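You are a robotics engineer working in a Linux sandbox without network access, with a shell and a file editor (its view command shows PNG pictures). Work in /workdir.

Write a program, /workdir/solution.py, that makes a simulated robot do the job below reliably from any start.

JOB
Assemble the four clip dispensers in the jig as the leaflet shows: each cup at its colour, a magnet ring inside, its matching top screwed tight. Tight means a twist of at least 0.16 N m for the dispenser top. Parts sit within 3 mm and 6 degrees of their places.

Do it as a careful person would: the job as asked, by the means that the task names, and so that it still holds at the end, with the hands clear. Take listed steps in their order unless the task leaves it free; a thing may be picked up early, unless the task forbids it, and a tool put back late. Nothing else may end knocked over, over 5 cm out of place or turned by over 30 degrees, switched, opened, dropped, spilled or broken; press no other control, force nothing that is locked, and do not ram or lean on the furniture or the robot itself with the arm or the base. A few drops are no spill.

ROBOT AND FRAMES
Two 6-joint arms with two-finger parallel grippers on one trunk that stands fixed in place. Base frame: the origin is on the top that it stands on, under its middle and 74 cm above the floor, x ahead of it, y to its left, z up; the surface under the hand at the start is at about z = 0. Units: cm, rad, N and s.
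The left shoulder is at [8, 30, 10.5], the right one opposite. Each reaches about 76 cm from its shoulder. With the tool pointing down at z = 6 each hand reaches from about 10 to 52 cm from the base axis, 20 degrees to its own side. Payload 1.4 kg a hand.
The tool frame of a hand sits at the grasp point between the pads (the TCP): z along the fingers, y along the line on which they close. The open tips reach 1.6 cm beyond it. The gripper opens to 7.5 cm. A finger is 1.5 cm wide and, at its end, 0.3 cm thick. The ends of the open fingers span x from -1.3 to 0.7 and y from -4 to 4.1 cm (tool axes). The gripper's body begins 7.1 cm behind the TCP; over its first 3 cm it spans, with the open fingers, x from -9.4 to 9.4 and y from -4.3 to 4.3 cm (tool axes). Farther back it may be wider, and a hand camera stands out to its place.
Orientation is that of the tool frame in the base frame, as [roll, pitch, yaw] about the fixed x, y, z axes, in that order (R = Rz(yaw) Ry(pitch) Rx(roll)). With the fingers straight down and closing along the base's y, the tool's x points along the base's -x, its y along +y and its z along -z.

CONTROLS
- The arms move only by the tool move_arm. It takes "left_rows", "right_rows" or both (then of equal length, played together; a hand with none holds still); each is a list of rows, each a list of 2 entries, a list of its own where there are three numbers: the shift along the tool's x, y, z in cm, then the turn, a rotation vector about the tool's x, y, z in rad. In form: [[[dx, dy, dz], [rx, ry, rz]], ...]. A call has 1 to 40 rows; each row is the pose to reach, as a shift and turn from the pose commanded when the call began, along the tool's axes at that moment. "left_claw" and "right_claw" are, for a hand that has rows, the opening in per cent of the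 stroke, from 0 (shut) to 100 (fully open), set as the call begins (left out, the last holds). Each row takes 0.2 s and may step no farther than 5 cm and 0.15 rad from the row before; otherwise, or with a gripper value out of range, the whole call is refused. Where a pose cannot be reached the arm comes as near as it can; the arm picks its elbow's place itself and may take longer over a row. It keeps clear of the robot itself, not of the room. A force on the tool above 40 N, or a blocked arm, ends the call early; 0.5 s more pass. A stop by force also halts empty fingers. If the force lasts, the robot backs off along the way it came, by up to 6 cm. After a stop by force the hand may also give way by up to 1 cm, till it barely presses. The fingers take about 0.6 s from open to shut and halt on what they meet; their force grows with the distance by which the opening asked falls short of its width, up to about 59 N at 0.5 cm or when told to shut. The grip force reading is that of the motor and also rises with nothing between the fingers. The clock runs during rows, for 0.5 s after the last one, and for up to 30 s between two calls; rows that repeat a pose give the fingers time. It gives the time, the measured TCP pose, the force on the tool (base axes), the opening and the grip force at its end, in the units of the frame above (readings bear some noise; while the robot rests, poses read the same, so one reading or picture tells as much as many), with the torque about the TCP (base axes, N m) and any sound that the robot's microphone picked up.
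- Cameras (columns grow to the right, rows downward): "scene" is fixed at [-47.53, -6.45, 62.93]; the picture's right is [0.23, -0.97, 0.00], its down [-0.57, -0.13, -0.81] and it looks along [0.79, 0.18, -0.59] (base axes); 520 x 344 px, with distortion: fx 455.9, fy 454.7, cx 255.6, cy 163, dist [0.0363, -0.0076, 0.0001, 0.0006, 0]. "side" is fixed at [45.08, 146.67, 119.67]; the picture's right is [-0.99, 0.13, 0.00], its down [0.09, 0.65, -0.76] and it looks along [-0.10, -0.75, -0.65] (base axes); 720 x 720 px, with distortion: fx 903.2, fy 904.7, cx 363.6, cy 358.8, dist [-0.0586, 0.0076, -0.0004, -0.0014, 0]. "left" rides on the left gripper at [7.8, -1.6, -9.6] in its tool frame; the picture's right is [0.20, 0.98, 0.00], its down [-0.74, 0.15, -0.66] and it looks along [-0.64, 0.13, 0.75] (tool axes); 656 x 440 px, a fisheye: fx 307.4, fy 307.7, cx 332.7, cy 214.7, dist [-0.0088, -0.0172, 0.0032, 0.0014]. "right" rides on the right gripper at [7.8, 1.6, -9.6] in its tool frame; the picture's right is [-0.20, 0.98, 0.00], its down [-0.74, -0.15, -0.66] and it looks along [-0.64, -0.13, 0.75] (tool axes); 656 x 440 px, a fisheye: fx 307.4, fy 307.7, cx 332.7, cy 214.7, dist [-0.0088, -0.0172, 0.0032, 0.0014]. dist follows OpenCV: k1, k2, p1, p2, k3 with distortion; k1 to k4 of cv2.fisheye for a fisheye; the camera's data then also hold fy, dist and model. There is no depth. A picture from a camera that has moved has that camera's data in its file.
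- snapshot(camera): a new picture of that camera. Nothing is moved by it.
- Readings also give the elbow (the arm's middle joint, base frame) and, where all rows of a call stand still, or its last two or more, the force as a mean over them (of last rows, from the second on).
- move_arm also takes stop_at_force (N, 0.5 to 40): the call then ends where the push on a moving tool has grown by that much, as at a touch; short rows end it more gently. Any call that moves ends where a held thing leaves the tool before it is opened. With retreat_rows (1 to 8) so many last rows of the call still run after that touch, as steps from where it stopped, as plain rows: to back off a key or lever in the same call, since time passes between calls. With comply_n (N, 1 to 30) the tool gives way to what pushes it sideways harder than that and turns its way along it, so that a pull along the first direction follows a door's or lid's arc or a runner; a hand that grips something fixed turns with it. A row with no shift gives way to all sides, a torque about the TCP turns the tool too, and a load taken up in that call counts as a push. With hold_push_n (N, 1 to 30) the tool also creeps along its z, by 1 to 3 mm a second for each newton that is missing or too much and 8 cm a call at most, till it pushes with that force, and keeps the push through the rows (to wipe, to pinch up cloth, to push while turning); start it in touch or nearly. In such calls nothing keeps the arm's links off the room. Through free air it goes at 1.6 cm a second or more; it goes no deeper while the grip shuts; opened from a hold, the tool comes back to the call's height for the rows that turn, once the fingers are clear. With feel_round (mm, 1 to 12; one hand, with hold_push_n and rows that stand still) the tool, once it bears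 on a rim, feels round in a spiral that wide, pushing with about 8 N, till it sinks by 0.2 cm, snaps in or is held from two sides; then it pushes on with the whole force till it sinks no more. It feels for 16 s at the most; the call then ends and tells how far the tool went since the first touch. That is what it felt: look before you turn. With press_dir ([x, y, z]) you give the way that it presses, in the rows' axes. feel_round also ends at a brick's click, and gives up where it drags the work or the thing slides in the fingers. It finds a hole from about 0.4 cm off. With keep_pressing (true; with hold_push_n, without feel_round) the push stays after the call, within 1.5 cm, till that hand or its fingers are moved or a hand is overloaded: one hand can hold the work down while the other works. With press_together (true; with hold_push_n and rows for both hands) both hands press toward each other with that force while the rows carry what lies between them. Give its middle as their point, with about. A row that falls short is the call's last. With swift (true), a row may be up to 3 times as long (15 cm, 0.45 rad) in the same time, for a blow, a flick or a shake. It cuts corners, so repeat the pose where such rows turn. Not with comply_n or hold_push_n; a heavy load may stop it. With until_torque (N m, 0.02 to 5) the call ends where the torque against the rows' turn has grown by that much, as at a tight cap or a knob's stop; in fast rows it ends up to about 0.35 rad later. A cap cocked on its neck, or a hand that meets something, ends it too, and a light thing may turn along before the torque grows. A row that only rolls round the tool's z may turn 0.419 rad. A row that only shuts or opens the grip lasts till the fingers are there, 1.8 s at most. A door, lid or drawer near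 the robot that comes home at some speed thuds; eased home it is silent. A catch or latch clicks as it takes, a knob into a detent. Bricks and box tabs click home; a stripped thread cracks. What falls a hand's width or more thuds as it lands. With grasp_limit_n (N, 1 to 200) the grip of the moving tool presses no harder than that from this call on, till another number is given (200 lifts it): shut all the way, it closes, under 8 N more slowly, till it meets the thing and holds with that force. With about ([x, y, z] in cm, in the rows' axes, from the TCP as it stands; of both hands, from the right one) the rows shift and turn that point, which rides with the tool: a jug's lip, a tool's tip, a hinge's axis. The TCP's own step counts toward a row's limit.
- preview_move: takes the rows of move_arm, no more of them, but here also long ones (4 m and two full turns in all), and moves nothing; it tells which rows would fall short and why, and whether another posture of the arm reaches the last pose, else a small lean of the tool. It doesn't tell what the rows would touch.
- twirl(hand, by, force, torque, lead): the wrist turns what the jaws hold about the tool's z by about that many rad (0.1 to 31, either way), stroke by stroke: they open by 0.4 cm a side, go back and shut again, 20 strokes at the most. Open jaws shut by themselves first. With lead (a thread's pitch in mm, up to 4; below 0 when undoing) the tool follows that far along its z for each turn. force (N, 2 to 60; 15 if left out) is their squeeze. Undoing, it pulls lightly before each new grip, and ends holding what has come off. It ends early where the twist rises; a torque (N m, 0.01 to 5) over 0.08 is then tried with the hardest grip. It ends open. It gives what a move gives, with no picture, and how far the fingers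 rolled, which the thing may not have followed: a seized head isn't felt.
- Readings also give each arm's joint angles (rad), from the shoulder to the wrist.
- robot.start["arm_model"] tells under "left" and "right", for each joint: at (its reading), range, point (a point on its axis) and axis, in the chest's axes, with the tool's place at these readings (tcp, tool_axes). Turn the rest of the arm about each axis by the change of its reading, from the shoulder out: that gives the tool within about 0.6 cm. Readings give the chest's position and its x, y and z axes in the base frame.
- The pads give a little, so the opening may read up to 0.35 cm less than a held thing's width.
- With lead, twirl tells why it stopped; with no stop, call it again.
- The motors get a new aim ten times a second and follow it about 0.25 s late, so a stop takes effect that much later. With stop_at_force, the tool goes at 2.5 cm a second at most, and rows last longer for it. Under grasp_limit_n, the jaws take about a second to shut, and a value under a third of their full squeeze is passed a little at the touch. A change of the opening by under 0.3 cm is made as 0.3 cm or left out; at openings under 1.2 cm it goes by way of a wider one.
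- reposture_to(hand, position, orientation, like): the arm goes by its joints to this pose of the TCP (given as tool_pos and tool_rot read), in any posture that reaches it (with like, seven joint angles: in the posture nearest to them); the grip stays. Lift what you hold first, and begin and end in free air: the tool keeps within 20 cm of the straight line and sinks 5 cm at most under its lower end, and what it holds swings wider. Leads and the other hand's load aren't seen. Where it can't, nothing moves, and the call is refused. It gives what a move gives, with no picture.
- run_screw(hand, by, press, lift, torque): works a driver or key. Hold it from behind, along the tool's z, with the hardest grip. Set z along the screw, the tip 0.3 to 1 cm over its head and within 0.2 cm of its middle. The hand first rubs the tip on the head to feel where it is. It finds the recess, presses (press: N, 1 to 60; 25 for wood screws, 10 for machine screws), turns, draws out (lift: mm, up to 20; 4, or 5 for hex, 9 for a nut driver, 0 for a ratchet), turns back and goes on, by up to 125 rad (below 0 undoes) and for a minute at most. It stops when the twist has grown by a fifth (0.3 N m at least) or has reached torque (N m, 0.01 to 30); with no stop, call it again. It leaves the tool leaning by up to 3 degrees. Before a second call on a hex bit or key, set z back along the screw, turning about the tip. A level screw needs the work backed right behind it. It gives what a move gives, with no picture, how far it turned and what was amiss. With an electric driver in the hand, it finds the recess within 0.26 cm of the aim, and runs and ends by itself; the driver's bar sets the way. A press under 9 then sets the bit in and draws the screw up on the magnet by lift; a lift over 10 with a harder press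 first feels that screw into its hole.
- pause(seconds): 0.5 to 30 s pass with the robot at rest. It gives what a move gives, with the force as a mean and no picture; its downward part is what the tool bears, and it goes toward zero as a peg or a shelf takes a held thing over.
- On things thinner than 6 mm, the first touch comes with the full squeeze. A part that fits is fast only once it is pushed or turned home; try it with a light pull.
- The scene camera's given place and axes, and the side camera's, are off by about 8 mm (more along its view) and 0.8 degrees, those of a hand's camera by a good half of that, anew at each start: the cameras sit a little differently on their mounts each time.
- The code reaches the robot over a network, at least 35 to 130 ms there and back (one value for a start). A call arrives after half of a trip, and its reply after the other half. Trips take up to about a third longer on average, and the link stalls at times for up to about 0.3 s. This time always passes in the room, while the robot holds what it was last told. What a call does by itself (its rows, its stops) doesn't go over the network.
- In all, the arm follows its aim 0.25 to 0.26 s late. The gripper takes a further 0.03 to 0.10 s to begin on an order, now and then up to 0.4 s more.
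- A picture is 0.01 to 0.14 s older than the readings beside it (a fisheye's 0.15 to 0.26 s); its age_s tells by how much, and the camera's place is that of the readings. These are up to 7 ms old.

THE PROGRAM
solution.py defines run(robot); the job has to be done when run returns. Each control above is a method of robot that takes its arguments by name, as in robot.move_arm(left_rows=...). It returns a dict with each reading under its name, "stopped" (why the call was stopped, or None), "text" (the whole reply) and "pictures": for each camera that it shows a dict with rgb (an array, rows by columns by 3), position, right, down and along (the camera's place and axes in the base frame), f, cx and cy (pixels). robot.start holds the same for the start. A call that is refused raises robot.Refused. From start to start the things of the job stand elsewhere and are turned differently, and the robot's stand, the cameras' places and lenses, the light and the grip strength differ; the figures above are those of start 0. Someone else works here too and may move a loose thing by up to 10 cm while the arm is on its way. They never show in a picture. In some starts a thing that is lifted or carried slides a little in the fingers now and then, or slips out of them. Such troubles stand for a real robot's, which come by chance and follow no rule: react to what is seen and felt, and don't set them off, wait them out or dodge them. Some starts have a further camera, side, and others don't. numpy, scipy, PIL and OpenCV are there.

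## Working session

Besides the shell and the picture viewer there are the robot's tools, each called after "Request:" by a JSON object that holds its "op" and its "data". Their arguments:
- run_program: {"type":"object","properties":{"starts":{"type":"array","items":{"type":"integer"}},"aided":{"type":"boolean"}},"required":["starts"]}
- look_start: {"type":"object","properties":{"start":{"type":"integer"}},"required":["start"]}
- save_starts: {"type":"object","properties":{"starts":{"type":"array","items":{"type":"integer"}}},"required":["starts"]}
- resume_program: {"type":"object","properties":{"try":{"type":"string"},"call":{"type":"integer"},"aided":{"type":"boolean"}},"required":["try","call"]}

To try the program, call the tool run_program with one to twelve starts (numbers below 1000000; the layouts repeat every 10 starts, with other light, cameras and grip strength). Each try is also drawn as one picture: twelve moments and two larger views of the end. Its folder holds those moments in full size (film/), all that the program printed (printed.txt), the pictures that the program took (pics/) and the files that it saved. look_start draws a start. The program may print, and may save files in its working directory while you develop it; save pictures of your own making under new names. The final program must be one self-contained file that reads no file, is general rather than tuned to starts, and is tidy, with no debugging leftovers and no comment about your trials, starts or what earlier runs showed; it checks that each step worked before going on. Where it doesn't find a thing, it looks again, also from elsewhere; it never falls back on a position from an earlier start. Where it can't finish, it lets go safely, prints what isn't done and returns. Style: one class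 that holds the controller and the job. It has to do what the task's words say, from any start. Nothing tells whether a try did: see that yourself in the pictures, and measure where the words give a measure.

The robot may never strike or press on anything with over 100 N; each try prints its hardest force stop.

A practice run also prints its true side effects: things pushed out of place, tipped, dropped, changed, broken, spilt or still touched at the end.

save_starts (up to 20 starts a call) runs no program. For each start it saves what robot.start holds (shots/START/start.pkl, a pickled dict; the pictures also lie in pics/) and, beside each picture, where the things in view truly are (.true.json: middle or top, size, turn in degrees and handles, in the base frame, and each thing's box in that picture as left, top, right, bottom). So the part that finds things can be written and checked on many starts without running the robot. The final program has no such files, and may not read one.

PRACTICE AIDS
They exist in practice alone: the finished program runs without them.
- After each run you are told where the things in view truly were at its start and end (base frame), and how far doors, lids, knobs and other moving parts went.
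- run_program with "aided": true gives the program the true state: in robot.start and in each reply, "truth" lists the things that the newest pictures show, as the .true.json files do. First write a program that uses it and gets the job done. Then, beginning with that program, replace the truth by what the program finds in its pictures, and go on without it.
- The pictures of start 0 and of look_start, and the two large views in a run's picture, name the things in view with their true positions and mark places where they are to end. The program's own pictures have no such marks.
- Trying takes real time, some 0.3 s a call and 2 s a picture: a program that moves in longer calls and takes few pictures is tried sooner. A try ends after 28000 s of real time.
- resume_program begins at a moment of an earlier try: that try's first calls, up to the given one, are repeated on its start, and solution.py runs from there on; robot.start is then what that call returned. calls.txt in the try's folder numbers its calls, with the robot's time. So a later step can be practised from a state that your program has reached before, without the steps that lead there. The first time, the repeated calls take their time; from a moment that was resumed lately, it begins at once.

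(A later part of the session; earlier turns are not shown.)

```bash
cd /workdir && wc -l src/*.py solution.py && cat mk
```

```text
   693 src/a_head.py
   565 src/b_ctrl.py
   570 src/c_job.py
    50 src/dev.py
    46 src/drop.py
    29 src/exp1.py
    17 src/exp2.py
    11 src/exp3.py
    13 src/exp4.py
    24 src/exp5.py
    33 src/exp6.py
    22 src/exp7.py
    20 src/exp8.py
     6 src/exp9.py
     8 src/full.py
    12 src/quick.py
  1786 solution.py
  3905 total
#!/bin/bash
cd /workdir/src; cat a_head.py b_ctrl.py c_job.py dev.py $1.py > ../solution.py; python3 -m py_compile ../solution.py
```

```bash
cd /workdir && cat src/a_head.py
```

```text
"""Assemble four clip dispensers in a jig: cups, then magnet rings, then screw tops.

The arms are soft and their readings are a few degrees off, so every grasp and every
insertion is steered by the hand's camera: outlines of the jig and of the parts are fitted
to each picture, which gives the true pose of the hand, of the target and of what is held.
Lengths are in cm, angles in rad, poses are 4 x 4 matrices in the base frame.
"""
from contextlib import suppress
from itertools import islice, product
from types import SimpleNamespace as Record

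import cv2
import numpy as np
from numpy.linalg import inv, norm
from scipy.ndimage import map_coordinates
from scipy.optimize import least_squares
from scipy.sparse.csgraph import dijkstra
from scipy.spatial.transform import Rotation

UP = np.array([0.0, 0.0, 1.0])
COLOURS = ("red", "blue", "green", "yellow")

# The jig: x runs along the pockets, y away from the bench's rear wall, toward the colour labels.
POCKETS = (13.5, 4.5, -4.5, -13.5)
PLATE_TOP, POCKET_FLOOR, POCKET_RIM = 0.8, 0.9, 2.0
LABEL_Y, WALL_Y = 4.2, -38.4

# The parts, each with its origin in the middle of its underside.
PARTS = [*product(["cup"], COLOURS), ("ring", "black"), *product(["top"], COLOURS)]
HEIGHT = {"cup": 5.8, "ring": 0.95, "top": 1.9}
SHOULDER_HEIGHT, MOUTH = 4.5, 5.8
RING_SEAT, TOP_LOOSE, TOP_TIGHT = 5.4, 5.3, 4.8
RADIUS = {"cup": 2.27, "ring": 1.6, "top": 2.32}

# The leaflet's board, and its rows of four coloured drawings as (first spot, step).
BOARD_HALF, BOARD_LENGTH, BOARD_LEAN = 21.0, 30.5, np.radians(30)
BOARD_ROWS = (((9.25, 7.0), (2.82, 0.0)), ((-3.8, 9.0), (2.58, -0.56)),
              ((-3.85, 21.65), (2.6, -0.56)), ((-7.75, 13.3), (-2.85, 0.0)),
              ((-17.3, 8.95), (2.62, -0.55)))

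# The hand. A finger's corners are (x, thickness, z) in the tool frame.
STROKE = 7.5
FINGERTIP = (0.68, 0.125, 1.5)
FINGER = np.array([(0.65, 0, 1.55), (-0.6, 0, 1.55), (0.65, 0.25, 1.55), (-0.6, 0.25, 1.55),
                   (0.85, 0, 0), (-1.6, 0, 0), (0.85, 0.35, 0), (-1.6, 0.35, 0),
                   (0.85, 0, -1.8), (-2.6, 0, -1.8), (0.85, 0.65, -1.8), (-2.6, 0.65, -1.8),
                   (0.85, 0, -3.6), (-3.7, 0, -3.6), (0.85, 1.5, -3.6), (-3.7, 1.5, -3.6),
                   (0.85, 0, -5.5), (-5.0, 0, -5.5), (0.85, 2.35, -5.5), (-5.0, 2.35, -5.5),
                   (0.85, 0, -7.2), (-7.5, 0, -7.2), (0.85, 2.35, -7.2), (-7.5, 2.35, -7.2),
                   (0.85, 0, -7.3), (-9.3, 0, -7.3), (0.85, 2.35, -7.3), (-9.3, 2.35, -7.3)])
BODY = np.array([(x, y, -8.8, 1.9) for x in (-7.6, -4.4, -1.2) for y in (-2.8, 0, 2.8)]
                + [(-4.4, 0, z, 3.5) for z in (-12, -16, -20, -24)] + [(3, 0, -11.5, 1.8)])

# The arm's six joints among its readings, and how far friction makes each trail its aim.
JOINTS = [0, 1, 3, 4, 5, 6]
SHOULDER, WRIST, ROLL = 1, [3, 4, 5], np.eye(6)[5]
LAG = np.radians([[0.33, 0.3, 0.75, 0.65, 0.65, 0.6], [0.4, 0.3, 0.75, 0.6, 0.7, 0.65]])
LAG_PER_REACH = np.radians([[0, 0.032, 0.015, 0, 0, 0], [0, 0.02, 0, 0, 0, 0]])

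# A grasp puts the point of the pads at (x, z) of the tool against this height of the part.
PAD_POINT = {"cup": (-0.3, 0.0), "ring": (-0.05, 1.3), "top": (-0.15, 1.0)}
GRIP_HEIGHT = {"cup": 3.7, "ring": 0.65, "top": 1.05}
DEPTH_PLAY = {"cup": 1.2, "ring": 0.3, "top": 0.6}
GRIP_FORCE = {"cup": 30, "ring": 40, "top": 40}

# Parts are assembled with the fingers swung forward a little, which eases the reach.
WORK_TILT = 0.12
# A part that cannot be taken so is first taken some other way and relayed to a better place.
RELAY_TILTS = WORK_TILT + 0.13 * np.arange(-7, 8)
RELAY_COST = 2.5
# A part may be let go with these leans; it settles at the nearest quarter turn.
RELEASE_LEANS = (0, 0.17, 0.35, np.pi / 2, np.pi / 2 + 0.15, np.pi)
# Held at more than these slants to the fingers, it needs one or two relays more to stand upright.
SLANT_STAGES = np.array([1.15, 2.52])

# Screwing: the wrist's roll each way, the push as a depth of command, and torques in N m.
ROLL_RANGE, PRESS = 1.78, 1.0
SEAT_TORQUE, TIGHT_TORQUE = 0.15, 0.42
LEAST_TURN, BRISK_TURN, MOST_TURN = np.radians([340, 425, 800])

# The job is given up after so many actions that complete no step.
PATIENCE = 24

# Places to look from and to rest at, as (position, yaw, tilt).
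LOOKOUTS = {"left": (((31, 19, 17), -0.5, 0.12), ((40, 26, 14), -0.6, 0.12), ((21, 7, 15), -1.1, 0.1),
                     ((42, 33, 16), 0.1, 0.3), ((20, 22, 16), -0.6, 0.1), ((28, 34, 16), 0.2, 0.1),
                     ((54, 32, 14), 0, 0.5), ((14, 12, 14), -1.4, 0), ((44, 42, 14), 0.5, 0.4),
                     ((50, 22, 14), -0.1, 0.4), ((24, 38, 14), 0.9, 0)),
            "right": (((24, -24, 15), 0.2, 0), ((15, -12, 16), 1.2, 0), ((20, -2, 16), 0.4, 0.1),
                      ((22, -10, 15), 0.5, 0.1), ((20, 4, 16), 0.2, 0.1))}
RESTS = {"left": ((28, 36, 16), 0.2, 0.1), "right": ((25, -36, 15), -0.2, 0)}

# Doubts: standard deviations of a pose's shift and turn, and of an edge's place in pixels.
EDGE_BIAS = 1.0
FIXED = np.full(6, 1e-5)
LOST = np.array([1.5, 1.5, 1.5, 0.04, 0.04, 0.04])
IN_POCKET = np.array([0.1, 0.1, 0.01, 1e-4, 1e-4, 1e-4])
ON_CUP = np.array([0.15, 0.15, 0.2, 1e-4, 1e-4, 1e-4])
DRIFT = np.array([0.25, 0.25, 0.25, 0.01, 0.01, 0.01])
IN_HAND = np.array([0.4, 0.1, 0.4, 0.02, 0.15, 0.02])
LYING = {"cup": np.array([1, 1, 0.02, 1e-3, 1e-3, 0.5]),
         "ring": np.array([1, 1, 0.02, 1e-3, 1e-3, 1e-4]),
         "top": np.array([1, 1, 0.02, 1e-3, 1e-3, 1e-4])}
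TUMBLED = np.array([1, 1, 0.1, 0.03, 0.03, 0.5])
PROPPED = np.array([0.7, 0.7, 0.7, 0.25, 0.25, 0.25])

# A fallen part is looked for at these (lean, spin about its axis), on supports of these heights.
FALLEN_TURNS = {"cup": [*product((0, 25, 60, 90, 135, 180), [0]), (90, 30), (90, -30)],
                "ring": [*product((0, 28, 58, 90), [0])],
                "top": [*product((0, 28, 58, 90, 122, 152, 180), [0])]}
FALLEN_FLOORS = {"cup": (0, 1.5), "ring": (0, 1.5, 6), "top": (0, 1.5, 6)}


class Trouble(Exception):
    """A step did not work out."""


def altered(record, **changes):
    return Record(**{**vars(record), **changes})


# ---------------------------------------------------------------------------- geometry

def pose(position=(0, 0, 0), turn=(0, 0, 0)):
    """The pose with this position and this rotation vector."""
    result = np.eye(4)
    result[:3, :3] = cv2.Rodrigues(np.asarray(turn, float))[0]
    result[:3, 3] = position
    return result


def frame_of(axes, position):
    left, _, right = np.linalg.svd(np.transpose(axes))
    result = pose(position)
    result[:3, :3] = left @ right
    return result


def upright(x, y, z, yaw=0.0):
    return pose((x, y, z), (0, 0, yaw))


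def tool_pose(position, yaw, tilt=0.0):
    """Fingers down, camera behind them when facing yaw, fingers swung forward by tilt."""
    return upright(*position, yaw) @ pose(turn=(0, np.pi - tilt, 0))


def turn_of(rotation):
    """The rotation vector of a matrix that turns by less than half a turn."""
    axis = 0.5 * np.array([rotation[2, 1] - rotation[1, 2], rotation[0, 2] - rotation[2, 0],
                           rotation[1, 0] - rotation[0, 1]])
    size = norm(axis)
    return axis * np.arctan2(size, 0.5 * (np.trace(rotation[:3, :3]) - 1)) / max(size, 1e-12)


def difference(goal, start):
    """Shift and turn from start to goal, along the base's axes."""
    return np.r_[goal[:3, 3] - start[:3, 3], turn_of(goal[:3, :3] @ start[:3, :3].T)]


def nudged(start, step):
    """The pose shifted by step[:3] and turned about its origin by step[3:], in base axes."""
    result = pose(turn=step[3:]) @ start
    result[:3, 3] = start[:3, 3] + step[:3]
    return result


def raised(start, height):
    return pose((0, 0, height)) @ start


def carried(frame, points):
    return np.asarray(points, float) @ frame[:3, :3].T + frame[:3, 3]


def yaw_of(frame):
    """The heading of a thing or of a tool, from its y axis."""
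    return np.arctan2(-frame[0, 1], frame[1, 1])


def lean_of(frame):
    return np.arccos(np.clip(frame[2, 2], -1, 1))


def slant_of(seat):
    """How far the fingers are swung forward from the axis of a part that has this pose in the tool's frame."""
    return np.arctan2(-seat[0, 2], -seat[2, 2])


def apart(one, other):
    return norm(one[:2, 3] - other[:2, 3])


def wrapped(angle, period=2 * np.pi):
    return (angle + period / 2) % period - period / 2


def backed(tool, distance):
    return tool @ pose((0, 0, -distance))


def rows_to(goals, start):
    """Poses as the rows of a call that begins at start."""
    steps = [inv(start) @ goal for goal in goals]
    return [[step[:3, 3].tolist(), Rotation.from_matrix(step[:3, :3]).as_rotvec().tolist()] for step in steps]


def eased(length, pace):
    """Shares of a way, a row each, that begin and end slowly and never step beyond pace."""
    count = int(1.3 * length / pace) + 4
    return (1 - np.cos(np.pi * np.arange(1, count + 1) / count)) / 2


def box_distance(points, low, high):
    beyond = np.maximum(np.subtract(low, points), np.subtract(points, high))
    return norm(np.maximum(beyond, 0), axis=1) + np.minimum(beyond.max(axis=1), 0)


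def post_distance(points, radius, height):
    flat = np.c_[norm(points[:, :2], axis=1), points[:, 2]]
    return box_distance(flat, (-radius, 0), (radius, height))


def part_distance(part, points):
    points = carried(inv(part.pose), points)
    radius, height = RADIUS[part.kind], HEIGHT[part.kind]
    if part.kind == "cup":
        return np.minimum(box_distance(points, (-radius, -radius, 0), (radius, radius, SHOULDER_HEIGHT)),
                          post_distance(points, 1.9, height))
    return post_distance(points, radius, height)


def jig_distance(jig, points):
    points = carried(inv(jig), points)
    walls = [box_distance(points, (x - 3.15, -3.15, -1), (x + 3.15, 3.15, POCKET_RIM)) for x in POCKETS]
    return np.min(walls + [box_distance(points, (-19.5, -3.8, -1), (19.5, 5.2, PLATE_TOP))], axis=0)


def board_distance(board, points):
    """The leaflet with its rear support, as a wedge."""
    x, y, z = carried(inv(board), points).T
    face = np.max([z * np.sin(BOARD_LEAN) - y * np.cos(BOARD_LEAN), -y, y - 19.5 + 0.13 * z,
                   z - BOARD_LENGTH * np.cos(BOARD_LEAN)], axis=0)
    return box_distance(np.c_[x, face], (-BOARD_HALF, -99), (BOARD_HALF, 0))


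def trunk_distance(points):
    """The camera pole on its foot, and the two arms' pedestals."""
    pole = points + np.outer(np.maximum(points[:, 2] - 10, 0), (0.3, 0, 0))
    pedestal = np.c_[points[:, 0] - 6, abs(points[:, 1]) - 30, points[:, 2]]
    return np.min([post_distance(points, 5, 5), post_distance(points, 3.5, 10),
                   post_distance(pole, 2.2, 99), post_distance(pedestal, 5.7, 14),
                   box_distance(pedestal, (-3.5, -10, -1), (3.5, 10, 1))], axis=0)


# ---------------------------------------------------------------------------- outlines

def circle(radius, count):
    angles = np.arange(count) * 2 * np.pi / count
    normals = np.c_[np.cos(angles), np.sin(angles), np.zeros(count)]
    return radius * normals, normals


def segment(start, end, count):
    """Points on a straight edge that has the solid on its left."""
    points = np.c_[np.linspace(start, end, count), np.zeros(count)]
    normal = np.cross(points[-1] - points[0], UP)
    return points, np.tile(normal / norm(normal), (count, 1))


def rectangle(x0, x1, y0, y1, along, across, corner=0.25):
    sides = (segment((x0 + corner, y0), (x1 - corner, y0), along),
             segment((x1, y0 + corner), (x1, y1 - corner), across),
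             segment((x1 - corner, y1), (x0 + corner, y1), along),
             segment((x0, y1 - corner), (x0, y0 + corner), across))
    return tuple(np.vstack(part) for part in zip(*sides))


def rounded_square(half, radius):
    normals = carried(upright(0, 0, 0, np.pi / 16), circle(1, 16)[1])
    return np.sign(normals) * (half - radius) + radius * normals, normals


def samples(points, sides, faces, tint, sure=True, depth=0.0):
    """Points on edges, each between two faces with these normals; depth is a hole's, over its width."""
    count = len(points)
    return Record(points=points, sides=sides, faces=np.broadcast_to(faces, points.shape),
                  tint=np.full(count, tint, object), sure=np.full(count, sure), depth=np.full(count, depth))


def prism(shape, low, high, tint, sure=(True, True)):
    """Both rims of an upright prism. One that is not sure may be missed on its far side, behind clear plastic."""
    points, normals = shape
    return joined([samples(points + low * UP, normals, -UP, tint, sure[0]),
                   samples(points + high * UP, normals, UP, tint, sure[1])])


def flanks(shape, heights, tint):
    """The upright edges between the facets of a convex prism."""
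    points, normals = shape
    before, after = (normals + np.roll(normals, shift, axis=0) for shift in (1, -1))
    return joined([samples(points + height * UP, before, after, tint) for height in heights])


def hole(radius, count, low, high, tint):
    points, normals = circle(radius, count)
    return joined([samples(points + height * UP, -normals, face, tint, depth=(high - low) / (2 * radius))
                   for height, face in ((low, -UP), (high, UP))])


def joined(prisms):
    return Record(**{key: np.concatenate([getattr(part, key) for part in prisms]) for key in vars(prisms[0])})


def portion(outline, chosen):
    return Record(**{key: values[chosen] for key, values in vars(outline).items()})


def band_outline(tint):
    return joined([prism(circle(1.87, 36), 5.25, 5.75, tint, (False, True)),
                   flanks(circle(1.87, 36), [5.5], tint)])


def neck_outline(tint):
    return joined([band_outline(tint), hole(1.62, 24, 5.38, 5.7, tint)])


def eye_outline(count):
    """The hole through a ring, whose shape shows how the ring leans."""
    return hole(0.97, count, 0.0, 0.9, "black")


def part_outline(kind, tint):
    if kind == "cup":
        foot = rectangle(-2.25, 2.25, -2.25, 2.25, 16, 16, 0.35)
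        return joined([prism(foot, 0.06, 1.25, tint, (True, False)), neck_outline(tint),
                       flanks(rounded_square(2.265, 0.15), np.linspace(0.25, 1.05, 5), tint)])
    if kind == "ring":
        return joined([prism(circle(1.6, 36), 0.06, 0.85, tint), eye_outline(18),
                       flanks(circle(1.6, 36), [0.3, 0.6], tint)])
    return joined([prism(circle(2.29, 44), 0.0, 1.8, tint), hole(0.98, 18, 1.66, 1.77, tint),
                   flanks(circle(2.29, 44), [0.4, 0.9, 1.4], tint)])


def new_part(kind, tint, frame):
    return Record(kind=kind, tint=tint, pose=frame, outline=part_outline(kind, tint),
                  doubt=LYING[kind], seen=True, trust=1.0, propped=False)


def middle_of(part):
    return carried(part.pose, HEIGHT[part.kind] / 2 * UP)


def alike(one, other):
    """Whether two records tell of the same part."""
    return (one.kind, one.tint) == (other.kind, other.tint) and norm(middle_of(one) - middle_of(other)) < 2.5
< truncated lines 357-438 >
...und().astype(np.int32)
        cv2.fillConvexPoly(painted, cv2.convexHull(corners), 1)
    return mask | cv2.dilate(painted, np.ones((5, 5), np.uint8))


def hidden_mask(picture, mount, width):
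    """Where the hand's own fingers and body, or the edge of the lens, hide the view."""
    rows, columns = picture["rgb"].shape[:2]
    mask = np.ones((rows, columns), np.uint8)
    cv2.circle(mask, (round(picture["cx"]), round(picture["cy"])), columns // 2 - 8, 0, -1)
    mask[:3] = mask[-3:] = 1
    solids = [finger[k:k + 8] for finger in finger_points(width) for k in range(0, len(FINGER) - 4, 4)]
    solids += [[(x, y + dy, z) for x in (0.8, -7) for dy in (0, 2) for z in (-6.1, -10)]
               for y in range(-6, 6, 2)]
    return covered(mask, picture, mount, solids)


def silhouette(view, camera, frame, outline):
    """The samples of an outline that bound it in the picture, with their pixels and directions."""
    toward = (inv(frame) @ camera)[:3, 3] - outline.points
    to_side, to_face = ((toward * normals).sum(axis=1) for normals in (outline.sides, outline.faces))
    open_to_view = abs(to_side * to_face) >= outline.depth * (toward[:, :2] ** 2).sum(axis=1)
    rim = portion(altered(outline, sure=outline.sure | (to_side > 0)), (to_side * to_face < 0) & open_to_view)
    pixels, ahead, beyond = (project(view.picture, camera, carried(frame, rim.points + 0.01 * step))
                             for step in (0, np.cross(rim.faces, rim.sides), rim.sides + rim.faces))
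    along = (ahead - pixels) / (norm(ahead - pixels, axis=1, keepdims=True) + 1e-12)
    across = along[:, ::-1] * (1, -1)
    across *= np.sign(((beyond - pixels) * across).sum(axis=1, keepdims=True))
    return altered(rim, pixels=pixels, along=along, across=across)


def find_edges(view, camera, frame, outline, reach):
    """Search across an outline's silhouette, up to reach pixels, for the picture's edges."""
    whole = silhouette(view, camera, frame, outline)
    rim = portion(whole, sampled(view.hidden, whole.pixels, outside=1) == 0)
    points, pixels, along, across, tint = rim.points, rim.pixels, rim.along, rim.across, rim.tint
    steps = np.arange(-reach - 1.5, reach + 1.6, 0.5)
    offsets, found = np.zeros(len(points)), np.zeros(len(points), bool)
    for name in set(tint):
        chosen = tint == name
        line = pixels[chosen, None] + across[chosen, None] * steps[:, None]
        strip = line + np.array([-1, 0, 1])[:, None, None, None] * along[chosen, None]
        tinted, light = (sampled(view.slopes[key], strip, 1).mean(axis=0) for key in (name, "black"))
        drop = tinted[:, :-4] - tinted[:, 4:] + 0.5 * abs(light[:, :-4] - light[:, 4:])
        before, here, after = drop[:, :-2], drop[:, 1:-1], drop[:, 2:]
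        inner = sampled(view.masks[name], line)
        usable = ((here >= before) & (here > after) & (here > 11)
                  & (inner[:, :-6] | inner[:, 1:-5] > 0)
                  & (sampled(view.hidden, line[:, 3:-3], outside=1) == 0))
        merit = usable * here * (1 - 0.5 * (steps[3:-3] / (reach + 0.5)) ** 2)
        best = np.arange(len(line)), merit.argmax(axis=1)
        bend = np.minimum(before[best] - 2 * here[best] + after[best], -1e-6)
        offsets[chosen] = steps[3:-3][best[1]] + np.clip(0.25 * (before[best] - after[best]) / bend, -0.5, 0.5)
        found[chosen] = usable[best]
    return Record(points=points[found], pixels=(pixels + across * offsets[:, None])[found],
                  across=across[found], sure=rim.sure[found], visible=rim.sure.sum(),
                  share=rim.sure.sum() / max(1, whole.sure.sum()))


def fit_outlines(view, bodies, camera_doubt, reaches, expected=None):
    """Move the view's camera and the bodies, each within its doubt, till the outlines fit.

    A doubt holds six standard deviations (shift and turn, base axes); the camera's are about
    the TCP, and about the expected tool pose if one is given. Blur may bloat or shrink each
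    outline as a whole, which is left out of the fit. Sets each body's pose, its numbers of
    visible and of fitting edge samples, and their shares; returns the tool's pose.
    """
    poses = [view.tool] + [body.pose for body in bodies]
    priors = poses if expected is None else [expected] + poses[1:]
    stiffness = np.concatenate([camera_doubt] + [body.doubt for body in bodies]) ** -2.0
    for reach in reaches:
        edges = [find_edges(view, poses[0] @ view.mount, frame, body.outline, reach)
                 for body, frame in zip(bodies, poses[1:])]
        for tolerance in (reach / 2, reach / 3, reach / 5):
            hessian = np.diag(stiffness)
            gradient = stiffness * np.concatenate([difference(*pair) for pair in zip(poses, priors)])
            for index, (body, edge) in enumerate(zip(bodies, edges), 1):
                points = carried(poses[index], edge.points)
                probes = points + np.vstack([np.zeros(3), 1e-3 * np.eye(3)])[:, None]
                gaps = ((project(view.picture, poses[0] @ view.mount, probes) - edge.pixels)
                        * edge.across).sum(axis=-1)
                slope = (gaps[1:] - gaps[0]).T / 1e-3
                jacobian = np.hstack([-slope, -np.cross(points - poses[0][:3, 3], slope),
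                                      slope, np.cross(points - poses[index][:3, 3], slope)])
                weights = 1 / (tolerance ** 2 + gaps[0] ** 2)
                unknowns = np.r_[0:6, 6 * index:6 * index + 6]
                bloat = weights @ jacobian / (weights.sum() + EDGE_BIAS ** -2)
                weighted = weights[:, None] * (jacobian - bloat)
                hessian[np.ix_(unknowns, unknowns)] += weighted.T @ jacobian
                gradient[unknowns] += weighted.T @ gaps[0]
                body.hits = int((edge.sure & (abs(gaps[0]) < np.maximum(0.06 * norm(slope, axis=1), 1))).sum())
                body.match, body.share, body.visible = body.hits / max(edge.visible, 1), edge.share, edge.visible
            steps = -np.linalg.solve(hessian, gradient).reshape(-1, 6)
            poses = [nudged(*pair) for pair in zip(poses, steps)]
    for body, frame in zip(bodies, poses[1:]):
        body.pose = frame
    return poses[0]


def find_fingertips(pictures):
    """The pixels of both open fingertips, which stay dark while the background changes."""
    image = np.max([picture["rgb"][..., 0] for picture in pictures], axis=0).astype(np.float32)
    dark = (image < 0.45 * np.percentile(image, 80)).astype(np.uint8)
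    labels = cv2.connectedComponents(cv2.morphologyEx(dark, cv2.MORPH_OPEN, np.ones((3, 3))))[1]
    middle = image.shape[1] // 2
    rows, columns = np.nonzero(labels == np.bincount(labels[-30:, middle - 60:middle + 60].ravel())[1:].argmax() + 1)
    tips = []
    for side in (-1, 1):
        finger = abs(columns - middle - side * 90) < 70
        row = rows[finger].min()
        column = round(columns[finger & (rows < row + 3)].mean())
        patch = image[row - 8:row + 9, column - 8:column + 9]
        limit = (np.median(patch[:5]) + np.percentile(patch[-5:], 15)) / 2
        fine = (cv2.resize(patch, None, fx=8, fy=8, interpolation=cv2.INTER_CUBIC) < limit).astype(np.uint8)
        parts = cv2.connectedComponents(fine)[1]
        v, u = np.nonzero(parts == np.bincount(parts[-8:].ravel())[1:].argmax() + 1)
        tips.append((column - 8.5 + (u[v < v.min() + 24].mean() + 0.5) / 8, row - 8.5 + (v.min() + 0.5) / 8))
    return np.array(tips)


def find_labels(view):
    """The jig's four labels in the picture, as (colour, pixel), in the order of its pockets."""
    camera = view.tool @ view.mount
    labels = []
    for colour in COLOURS:
        count, parts, stats, centres = cv2.connectedComponentsWithStats(view.masks[colour] & (1 - view.hidden))
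        options = []
        for index in np.nonzero(stats[1:, cv2.CC_STAT_AREA] > 80)[0] + 1:
            blob = (parts == index).astype(np.uint8)
            border = cv2.dilate(blob, np.ones((7, 7))) > cv2.dilate(blob, np.ones((5, 5)))
            flat = on_level(view.picture, camera, np.argwhere(blob)[:, ::-1], PLATE_TOP)
            short, long = sorted(cv2.minAreaRect(flat[:, :2].astype(np.float32))[1])
            if view.masks["wood"][border].mean() > 0.6 and 0.8 < short < 2.5 and 3 < long < 6.5:
                options.append((abs(long - 4.4) + abs(short - 1.4), colour, centres[index]))
        if not options:
            return None
        labels.append(min(options, key=lambda option: option[0])[1:])
    places = on_level(view.picture, camera, [pixel for _, pixel in labels], PLATE_TOP)
    axis = np.linalg.svd(places - places.mean(axis=0))[2][0]
    beside = [project(view.picture, camera, places + side * 4 * np.cross(UP, axis)) for side in (-1, 1)]
    wood = [sampled(view.masks["wood"], pixels).sum() for pixels in beside]
    along = places @ axis * (1 if wood[0] > wood[1] else -1)
    if wood[0] == wood[1] or abs(np.diff(np.sort(along)) - 9).max() > 2.5:
        return None
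    return [labels[index] for index in np.argsort(-along)]


def candidates(view, kind, tint, centre, span):
    """Places within span of centre where a level cut through the picture looks like the part."""
    cell = 0.15
    axis = np.arange(-span - 3, span + 3, cell)
    x, y = np.meshgrid(centre[0] + axis, centre[1] + axis)
    distance = np.hypot(*np.mgrid[-21:22, -21:22]) * cell
    cuts = {"cup": ((5.5, 1.62, 1.9, 0.8), (5.5, 2.3, 2.7, -0.35), (5.5, 0, 1.2, -0.15), (1.1, 1.3, 2.2, 0.45)),
            "ring": ((0.8, 1.1, 1.5, 1.1), (0.8, 2.0, 2.4, -0.8), (0.5, 0, 0.6, -0.3)),
            "top": ((1.75, 1.2, 2.1, 1.1), (1.75, 2.7, 3.1, -0.6), (1.75, 0, 0.7, -0.4))}[kind]
    camera = view.tool @ view.mount
    score = np.zeros(x.shape, np.float32)
    for height, inner, outer, weight in cuts:
        pixels = project(view.picture, camera, np.dstack([x, y, np.full_like(x, height)]))
        seen = sampled(1 - view.hidden, pixels).astype(np.float32)
        band = ((distance >= inner) & (distance <= outer)).astype(np.float32)
        band /= band.sum()
        score += (weight * cv2.filter2D(seen * sampled(view.masks[tint], pixels), -1, band)
                  / np.maximum(cv2.filter2D(seen, -1, band), 0.6))
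    peaks = (score == cv2.dilate(score, np.ones((15, 15)))) & (score > 0.45)
    ranked = np.argsort(-score[peaks])[:8]
    return np.c_[x[peaks], y[peaks]][ranked]


def fallen_candidates(view, kind, tint, pixel):
    """The part in those poses, however tilted or propped up, that best explain a patch at this pixel."""
    camera, part = view.tool @ view.mount, new_part(kind, tint, np.eye(4))
    patch = cv2.GaussianBlur(view.masks[tint].astype(np.float32), (0, 0), 1.5)

    def slid_to_fit(frame):
        middle = middle_of(altered(part, pose=frame))
        frame = pose(on_level(view.picture, camera, pixel, middle[2]) - middle) @ frame
        rim = silhouette(view, camera, frame, part.outline)
        span = min((0.4 if kind == "cup" else 0.2) * np.ptp(rim.pixels, axis=0).max(), 50)
        shifts = np.mgrid[-span:span:2.5, -span:span:2.5].reshape(2, -1).T
        inner, outer = (sampled(patch, (rim.pixels + side * rim.across)[rim.sure] + shifts[:, None]) for side in (-2, 2))
        scores = (inner - outer).mean(axis=1)
        here, there = on_level(view.picture, camera, [pixel, pixel + shifts[scores.argmax()]], middle[2])
        return scores.max(), pose(there - here) @ frame

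    for (lean, spin), floor in product(FALLEN_TURNS[kind], FALLEN_FLOORS[kind]):
        headings = np.radians(np.arange(0, 360 if lean % 180 else 90 if kind == "cup" else 1, 15))
        frames = [tipped(kind, upright(0, 0, floor, heading), np.radians(lean)) for heading in headings]
        score, frame = max((slid_to_fit(frame @ upright(0, 0, 0, np.radians(spin))) for frame in frames),
                           key=lambda trial: trial[0])
        propped = bool(floor or lean % 90 or spin)
        if score > 0.2:
            yield altered(part, pose=frame, propped=propped, doubt=PROPPED if propped else TUMBLED)


def find_board(views, jig):
    """The leaflet's pose from its coloured drawings: origin mid-bottom, y toward its back."""
    spots = np.array([[np.add(first, np.multiply(step, k)) for first, step in BOARD_ROWS] for k in range(4)])
    spots = np.dstack([spots[..., 0], spots[..., 1] * np.sin(BOARD_LEAN), spots[..., 1] * np.cos(BOARD_LEAN)])
    nearness = [[np.exp(-cv2.distanceTransform(1 - (view.masks[colour] & (1 - view.hidden)), cv2.DIST_L2, 3) / 6)
                 for colour in COLOURS] for view in views]
    best, score = carried(jig, (0, -13, 0)) * (1, 1, 0) + (0, 0, yaw_of(jig) + np.pi), 0.0
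    for span, swing, count in ((20, 0.6, 20), (2, 0.08, 5)):
        shifts = np.mgrid[-count:count + 1, -count:count + 1, :1].reshape(3, -1).T * span / count
        trials = []
        for yaw in best[2] + np.linspace(-swing, swing, count + 1):
            points = carried(upright(best[0], best[1], 0, yaw), spots) + shifts[:, None, None]
            total = 0
            for view, maps in zip(views, nearness):
                pixels = project(view.picture, view.tool @ view.mount, points)
                total = total + sum(sampled(maps[k], pixels[:, k]).sum(axis=1) for k in range(4))
            trials.append((total.max(), *(best[:2] + shifts[total.argmax(), :2]), yaw))
        score, *best = max(trials)
        best = np.array(best)
    return upright(best[0], best[1], 0, best[2]), score


# ---------------------------------------------------------------------------- kinematics

def chain(arm, angles, skew):
    """The tool's pose at these joint angles, and the frames of the links that carry the joints.

    skew displaces the last joint with the hand; it stands for all errors of the readings.
    """
    frame, links = np.eye(4), []
    for axis, point, angle in zip(arm.axes, arm.points, angles - arm.reference):
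        links.append(frame @ skew if len(links) == 5 else frame)
        joint = pose(turn=axis * angle)
        joint[:3, 3] = point - joint[:3, :3] @ point
        frame = links[-1] @ joint
    return frame @ arm.tool, np.array(links)


def forward(arm, angles, skew=np.eye(4)):
    return chain(arm, angles, skew)[0]


def jacobian_of(arm, angles, skew):
    tool, links = chain(arm, angles, skew)
    axes = np.einsum("jik,jk->ji", links[:, :3, :3], arm.axes)
    points = np.einsum("jik,jk->ji", links[:, :3, :3], arm.points) + links[:, :3, 3]
    return tool, np.vstack([np.cross(axes, tool[:3, 3] - points).T, axes.T])


def inverse(arm, goal, seed, skew=np.eye(4)):
    """Joint angles near the seed that put the tool at the goal, or None."""
    angles = np.array(seed, float)
    for _ in range(30):
        tool, jacobian = jacobian_of(arm, angles, skew)
        error = difference(goal, tool)
        if abs(error).max() < 1e-5:
            return angles
        step = np.linalg.lstsq(jacobian, error, rcond=None)[0]
        angles += step / max(1, abs(step).max() / 0.4)
    return None
```

```bash
cd /workdir && sed -n 355,442p src/a_head.py
```

```text
    """Whether two records tell of the same part."""
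    return (one.kind, one.tint) == (other.kind, other.tint) and norm(middle_of(one) - middle_of(other)) < 2.5


def tipped(kind, frame, lean):
    """The pose of a part that stands at this frame, tipped about its y axis and resting at the same level."""
    return frame @ pose((0, 0, RADIUS[kind] * abs(np.sin(lean)) - HEIGHT[kind] * min(np.cos(lean), 0)), (0, lean, 0))


def open_for(part):
    return 2 * RADIUS[part.kind] + 1.8


def jig_outline(order):
    prisms = []
    for x, colour in zip(POCKETS, order):
        prisms += [prism(rectangle(x - 2.2, x + 2.2, LABEL_Y - 0.7, LABEL_Y + 0.7, 12, 4), 0.87, 0.87, colour),
                   prism(segment((x - 2.8, -3.13), (x + 2.8, -3.13), 10), 1.95, 1.95, "wood")]
    edges = [segment((19.2, 5.16), (-19.2, 5.16), 60), segment((19.49, -3.4), (19.49, 4.9), 16),
             segment((-19.49, 4.9), (-19.49, -3.4), 16)]
    edges += [segment((x - 0.6, -3.78), (x + 0.6, -3.78), 4) for x in (-18.4, -9, 0, 9, 18.4)]
    return joined(prisms + [prism(edge, 0.0, PLATE_TOP, "wood") for edge in edges])


# ---------------------------------------------------------------------------- pictures

def project(picture, camera, points):
    """Pixels of points in a fisheye picture taken from this camera pose."""
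    local = (np.asarray(points, float) - camera[:3, 3]) @ camera[:3, :3]
    off_axis = np.hypot(local[..., 0], local[..., 1]) + 1e-9
    angle = np.minimum(np.arctan2(off_axis, local[..., 2]), 1.4)
    scale = angle * np.polyval(np.r_[picture["dist"][::-1], 1], angle ** 2) / off_axis
    return np.stack([picture["cx"] + picture["f"] * scale * local[..., 0],
                     picture["cy"] + picture["fy"] * scale * local[..., 1]], axis=-1)


def sight_lines(picture, camera, pixels):
    flat = (np.asarray(pixels, float) - (picture["cx"], picture["cy"])) / (picture["f"], picture["fy"])
    radius = norm(flat, axis=-1, keepdims=True) + 1e-9
    angle = radius
    for _ in range(8):
        angle = radius / np.polyval(np.r_[picture["dist"][::-1], 1], angle ** 2)
    return np.concatenate([flat * np.sin(angle) / radius, np.cos(angle)], axis=-1) @ camera[:3, :3].T


def on_level(picture, camera, pixels, height):
    lines = sight_lines(picture, camera, pixels)
    return camera[:3, 3] + lines * (height - camera[2, 3]) / np.minimum(lines[..., 2:], -1e-3)


def sampled(image, pixels, order=0, outside=0):
    return map_coordinates(image, [pixels[..., 1], pixels[..., 0]], order=order, cval=outside)


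def tints_of(rgb):
    """For each tint a mask, and an image whose slope marks that tint's edges."""
    image = rgb.astype(np.float32)
    brightest = image.max(axis=2)
    plain = (brightest > 0.6 * np.percentile(brightest, 85)) & (image.min(axis=2) > 0.67 * brightest)
    image *= 150 / np.median(image[plain], axis=0)
    red, green, blue = image.transpose(2, 0, 1)
    smooth = cv2.GaussianBlur(image, (0, 0), 0.7) / 255
    hue, saturation, value = cv2.cvtColor(smooth, cv2.COLOR_RGB2HSV).transpose(2, 0, 1)
    vivid = saturation * value > 0.045
    masks = {"red": ((hue < 22) | (hue > 345)) & (saturation > 0.5) & vivid,
             "yellow": (hue > 44) & (hue < 70) & (saturation > 0.45) & vivid,
             "green": (hue > 85) & (hue < 165) & (saturation > 0.35) & vivid,
             "blue": (hue > 195) & (hue < 245) & (saturation > 0.33) & vivid,
             "wood": (hue > 22) & (hue < 46) & (saturation > 0.22) & (value > 0.1),
             "black": (value < 0.29) & (saturation * value < 0.06)}
    slopes = {"red": red - green, "yellow": green - blue, "green": green - red,
              "blue": blue - red, "wood": red - blue, "black": -image.mean(axis=2)}
    return {tint: mask.astype(np.uint8) for tint, mask in masks.items()}, slopes


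def finger_points(width):
    return [np.c_[FINGER[:, 0], side * (width / 2 + FINGER[:, 1]), FINGER[:, 2]] for side in (-1, 1)]


def covered(mask, picture, camera, solids):
    """The mask with these convex solids painted into it."""
    painted = np.zeros_like(mask)
    for solid in solids:
        corners = project(picture, camera, solid).round().astype(np.int32)
        cv2.fillConvexPoly(painted, cv2.convexHull(corners), 1)
    return mask | cv2.dilate(painted, np.ones((5, 5), np.uint8))
```

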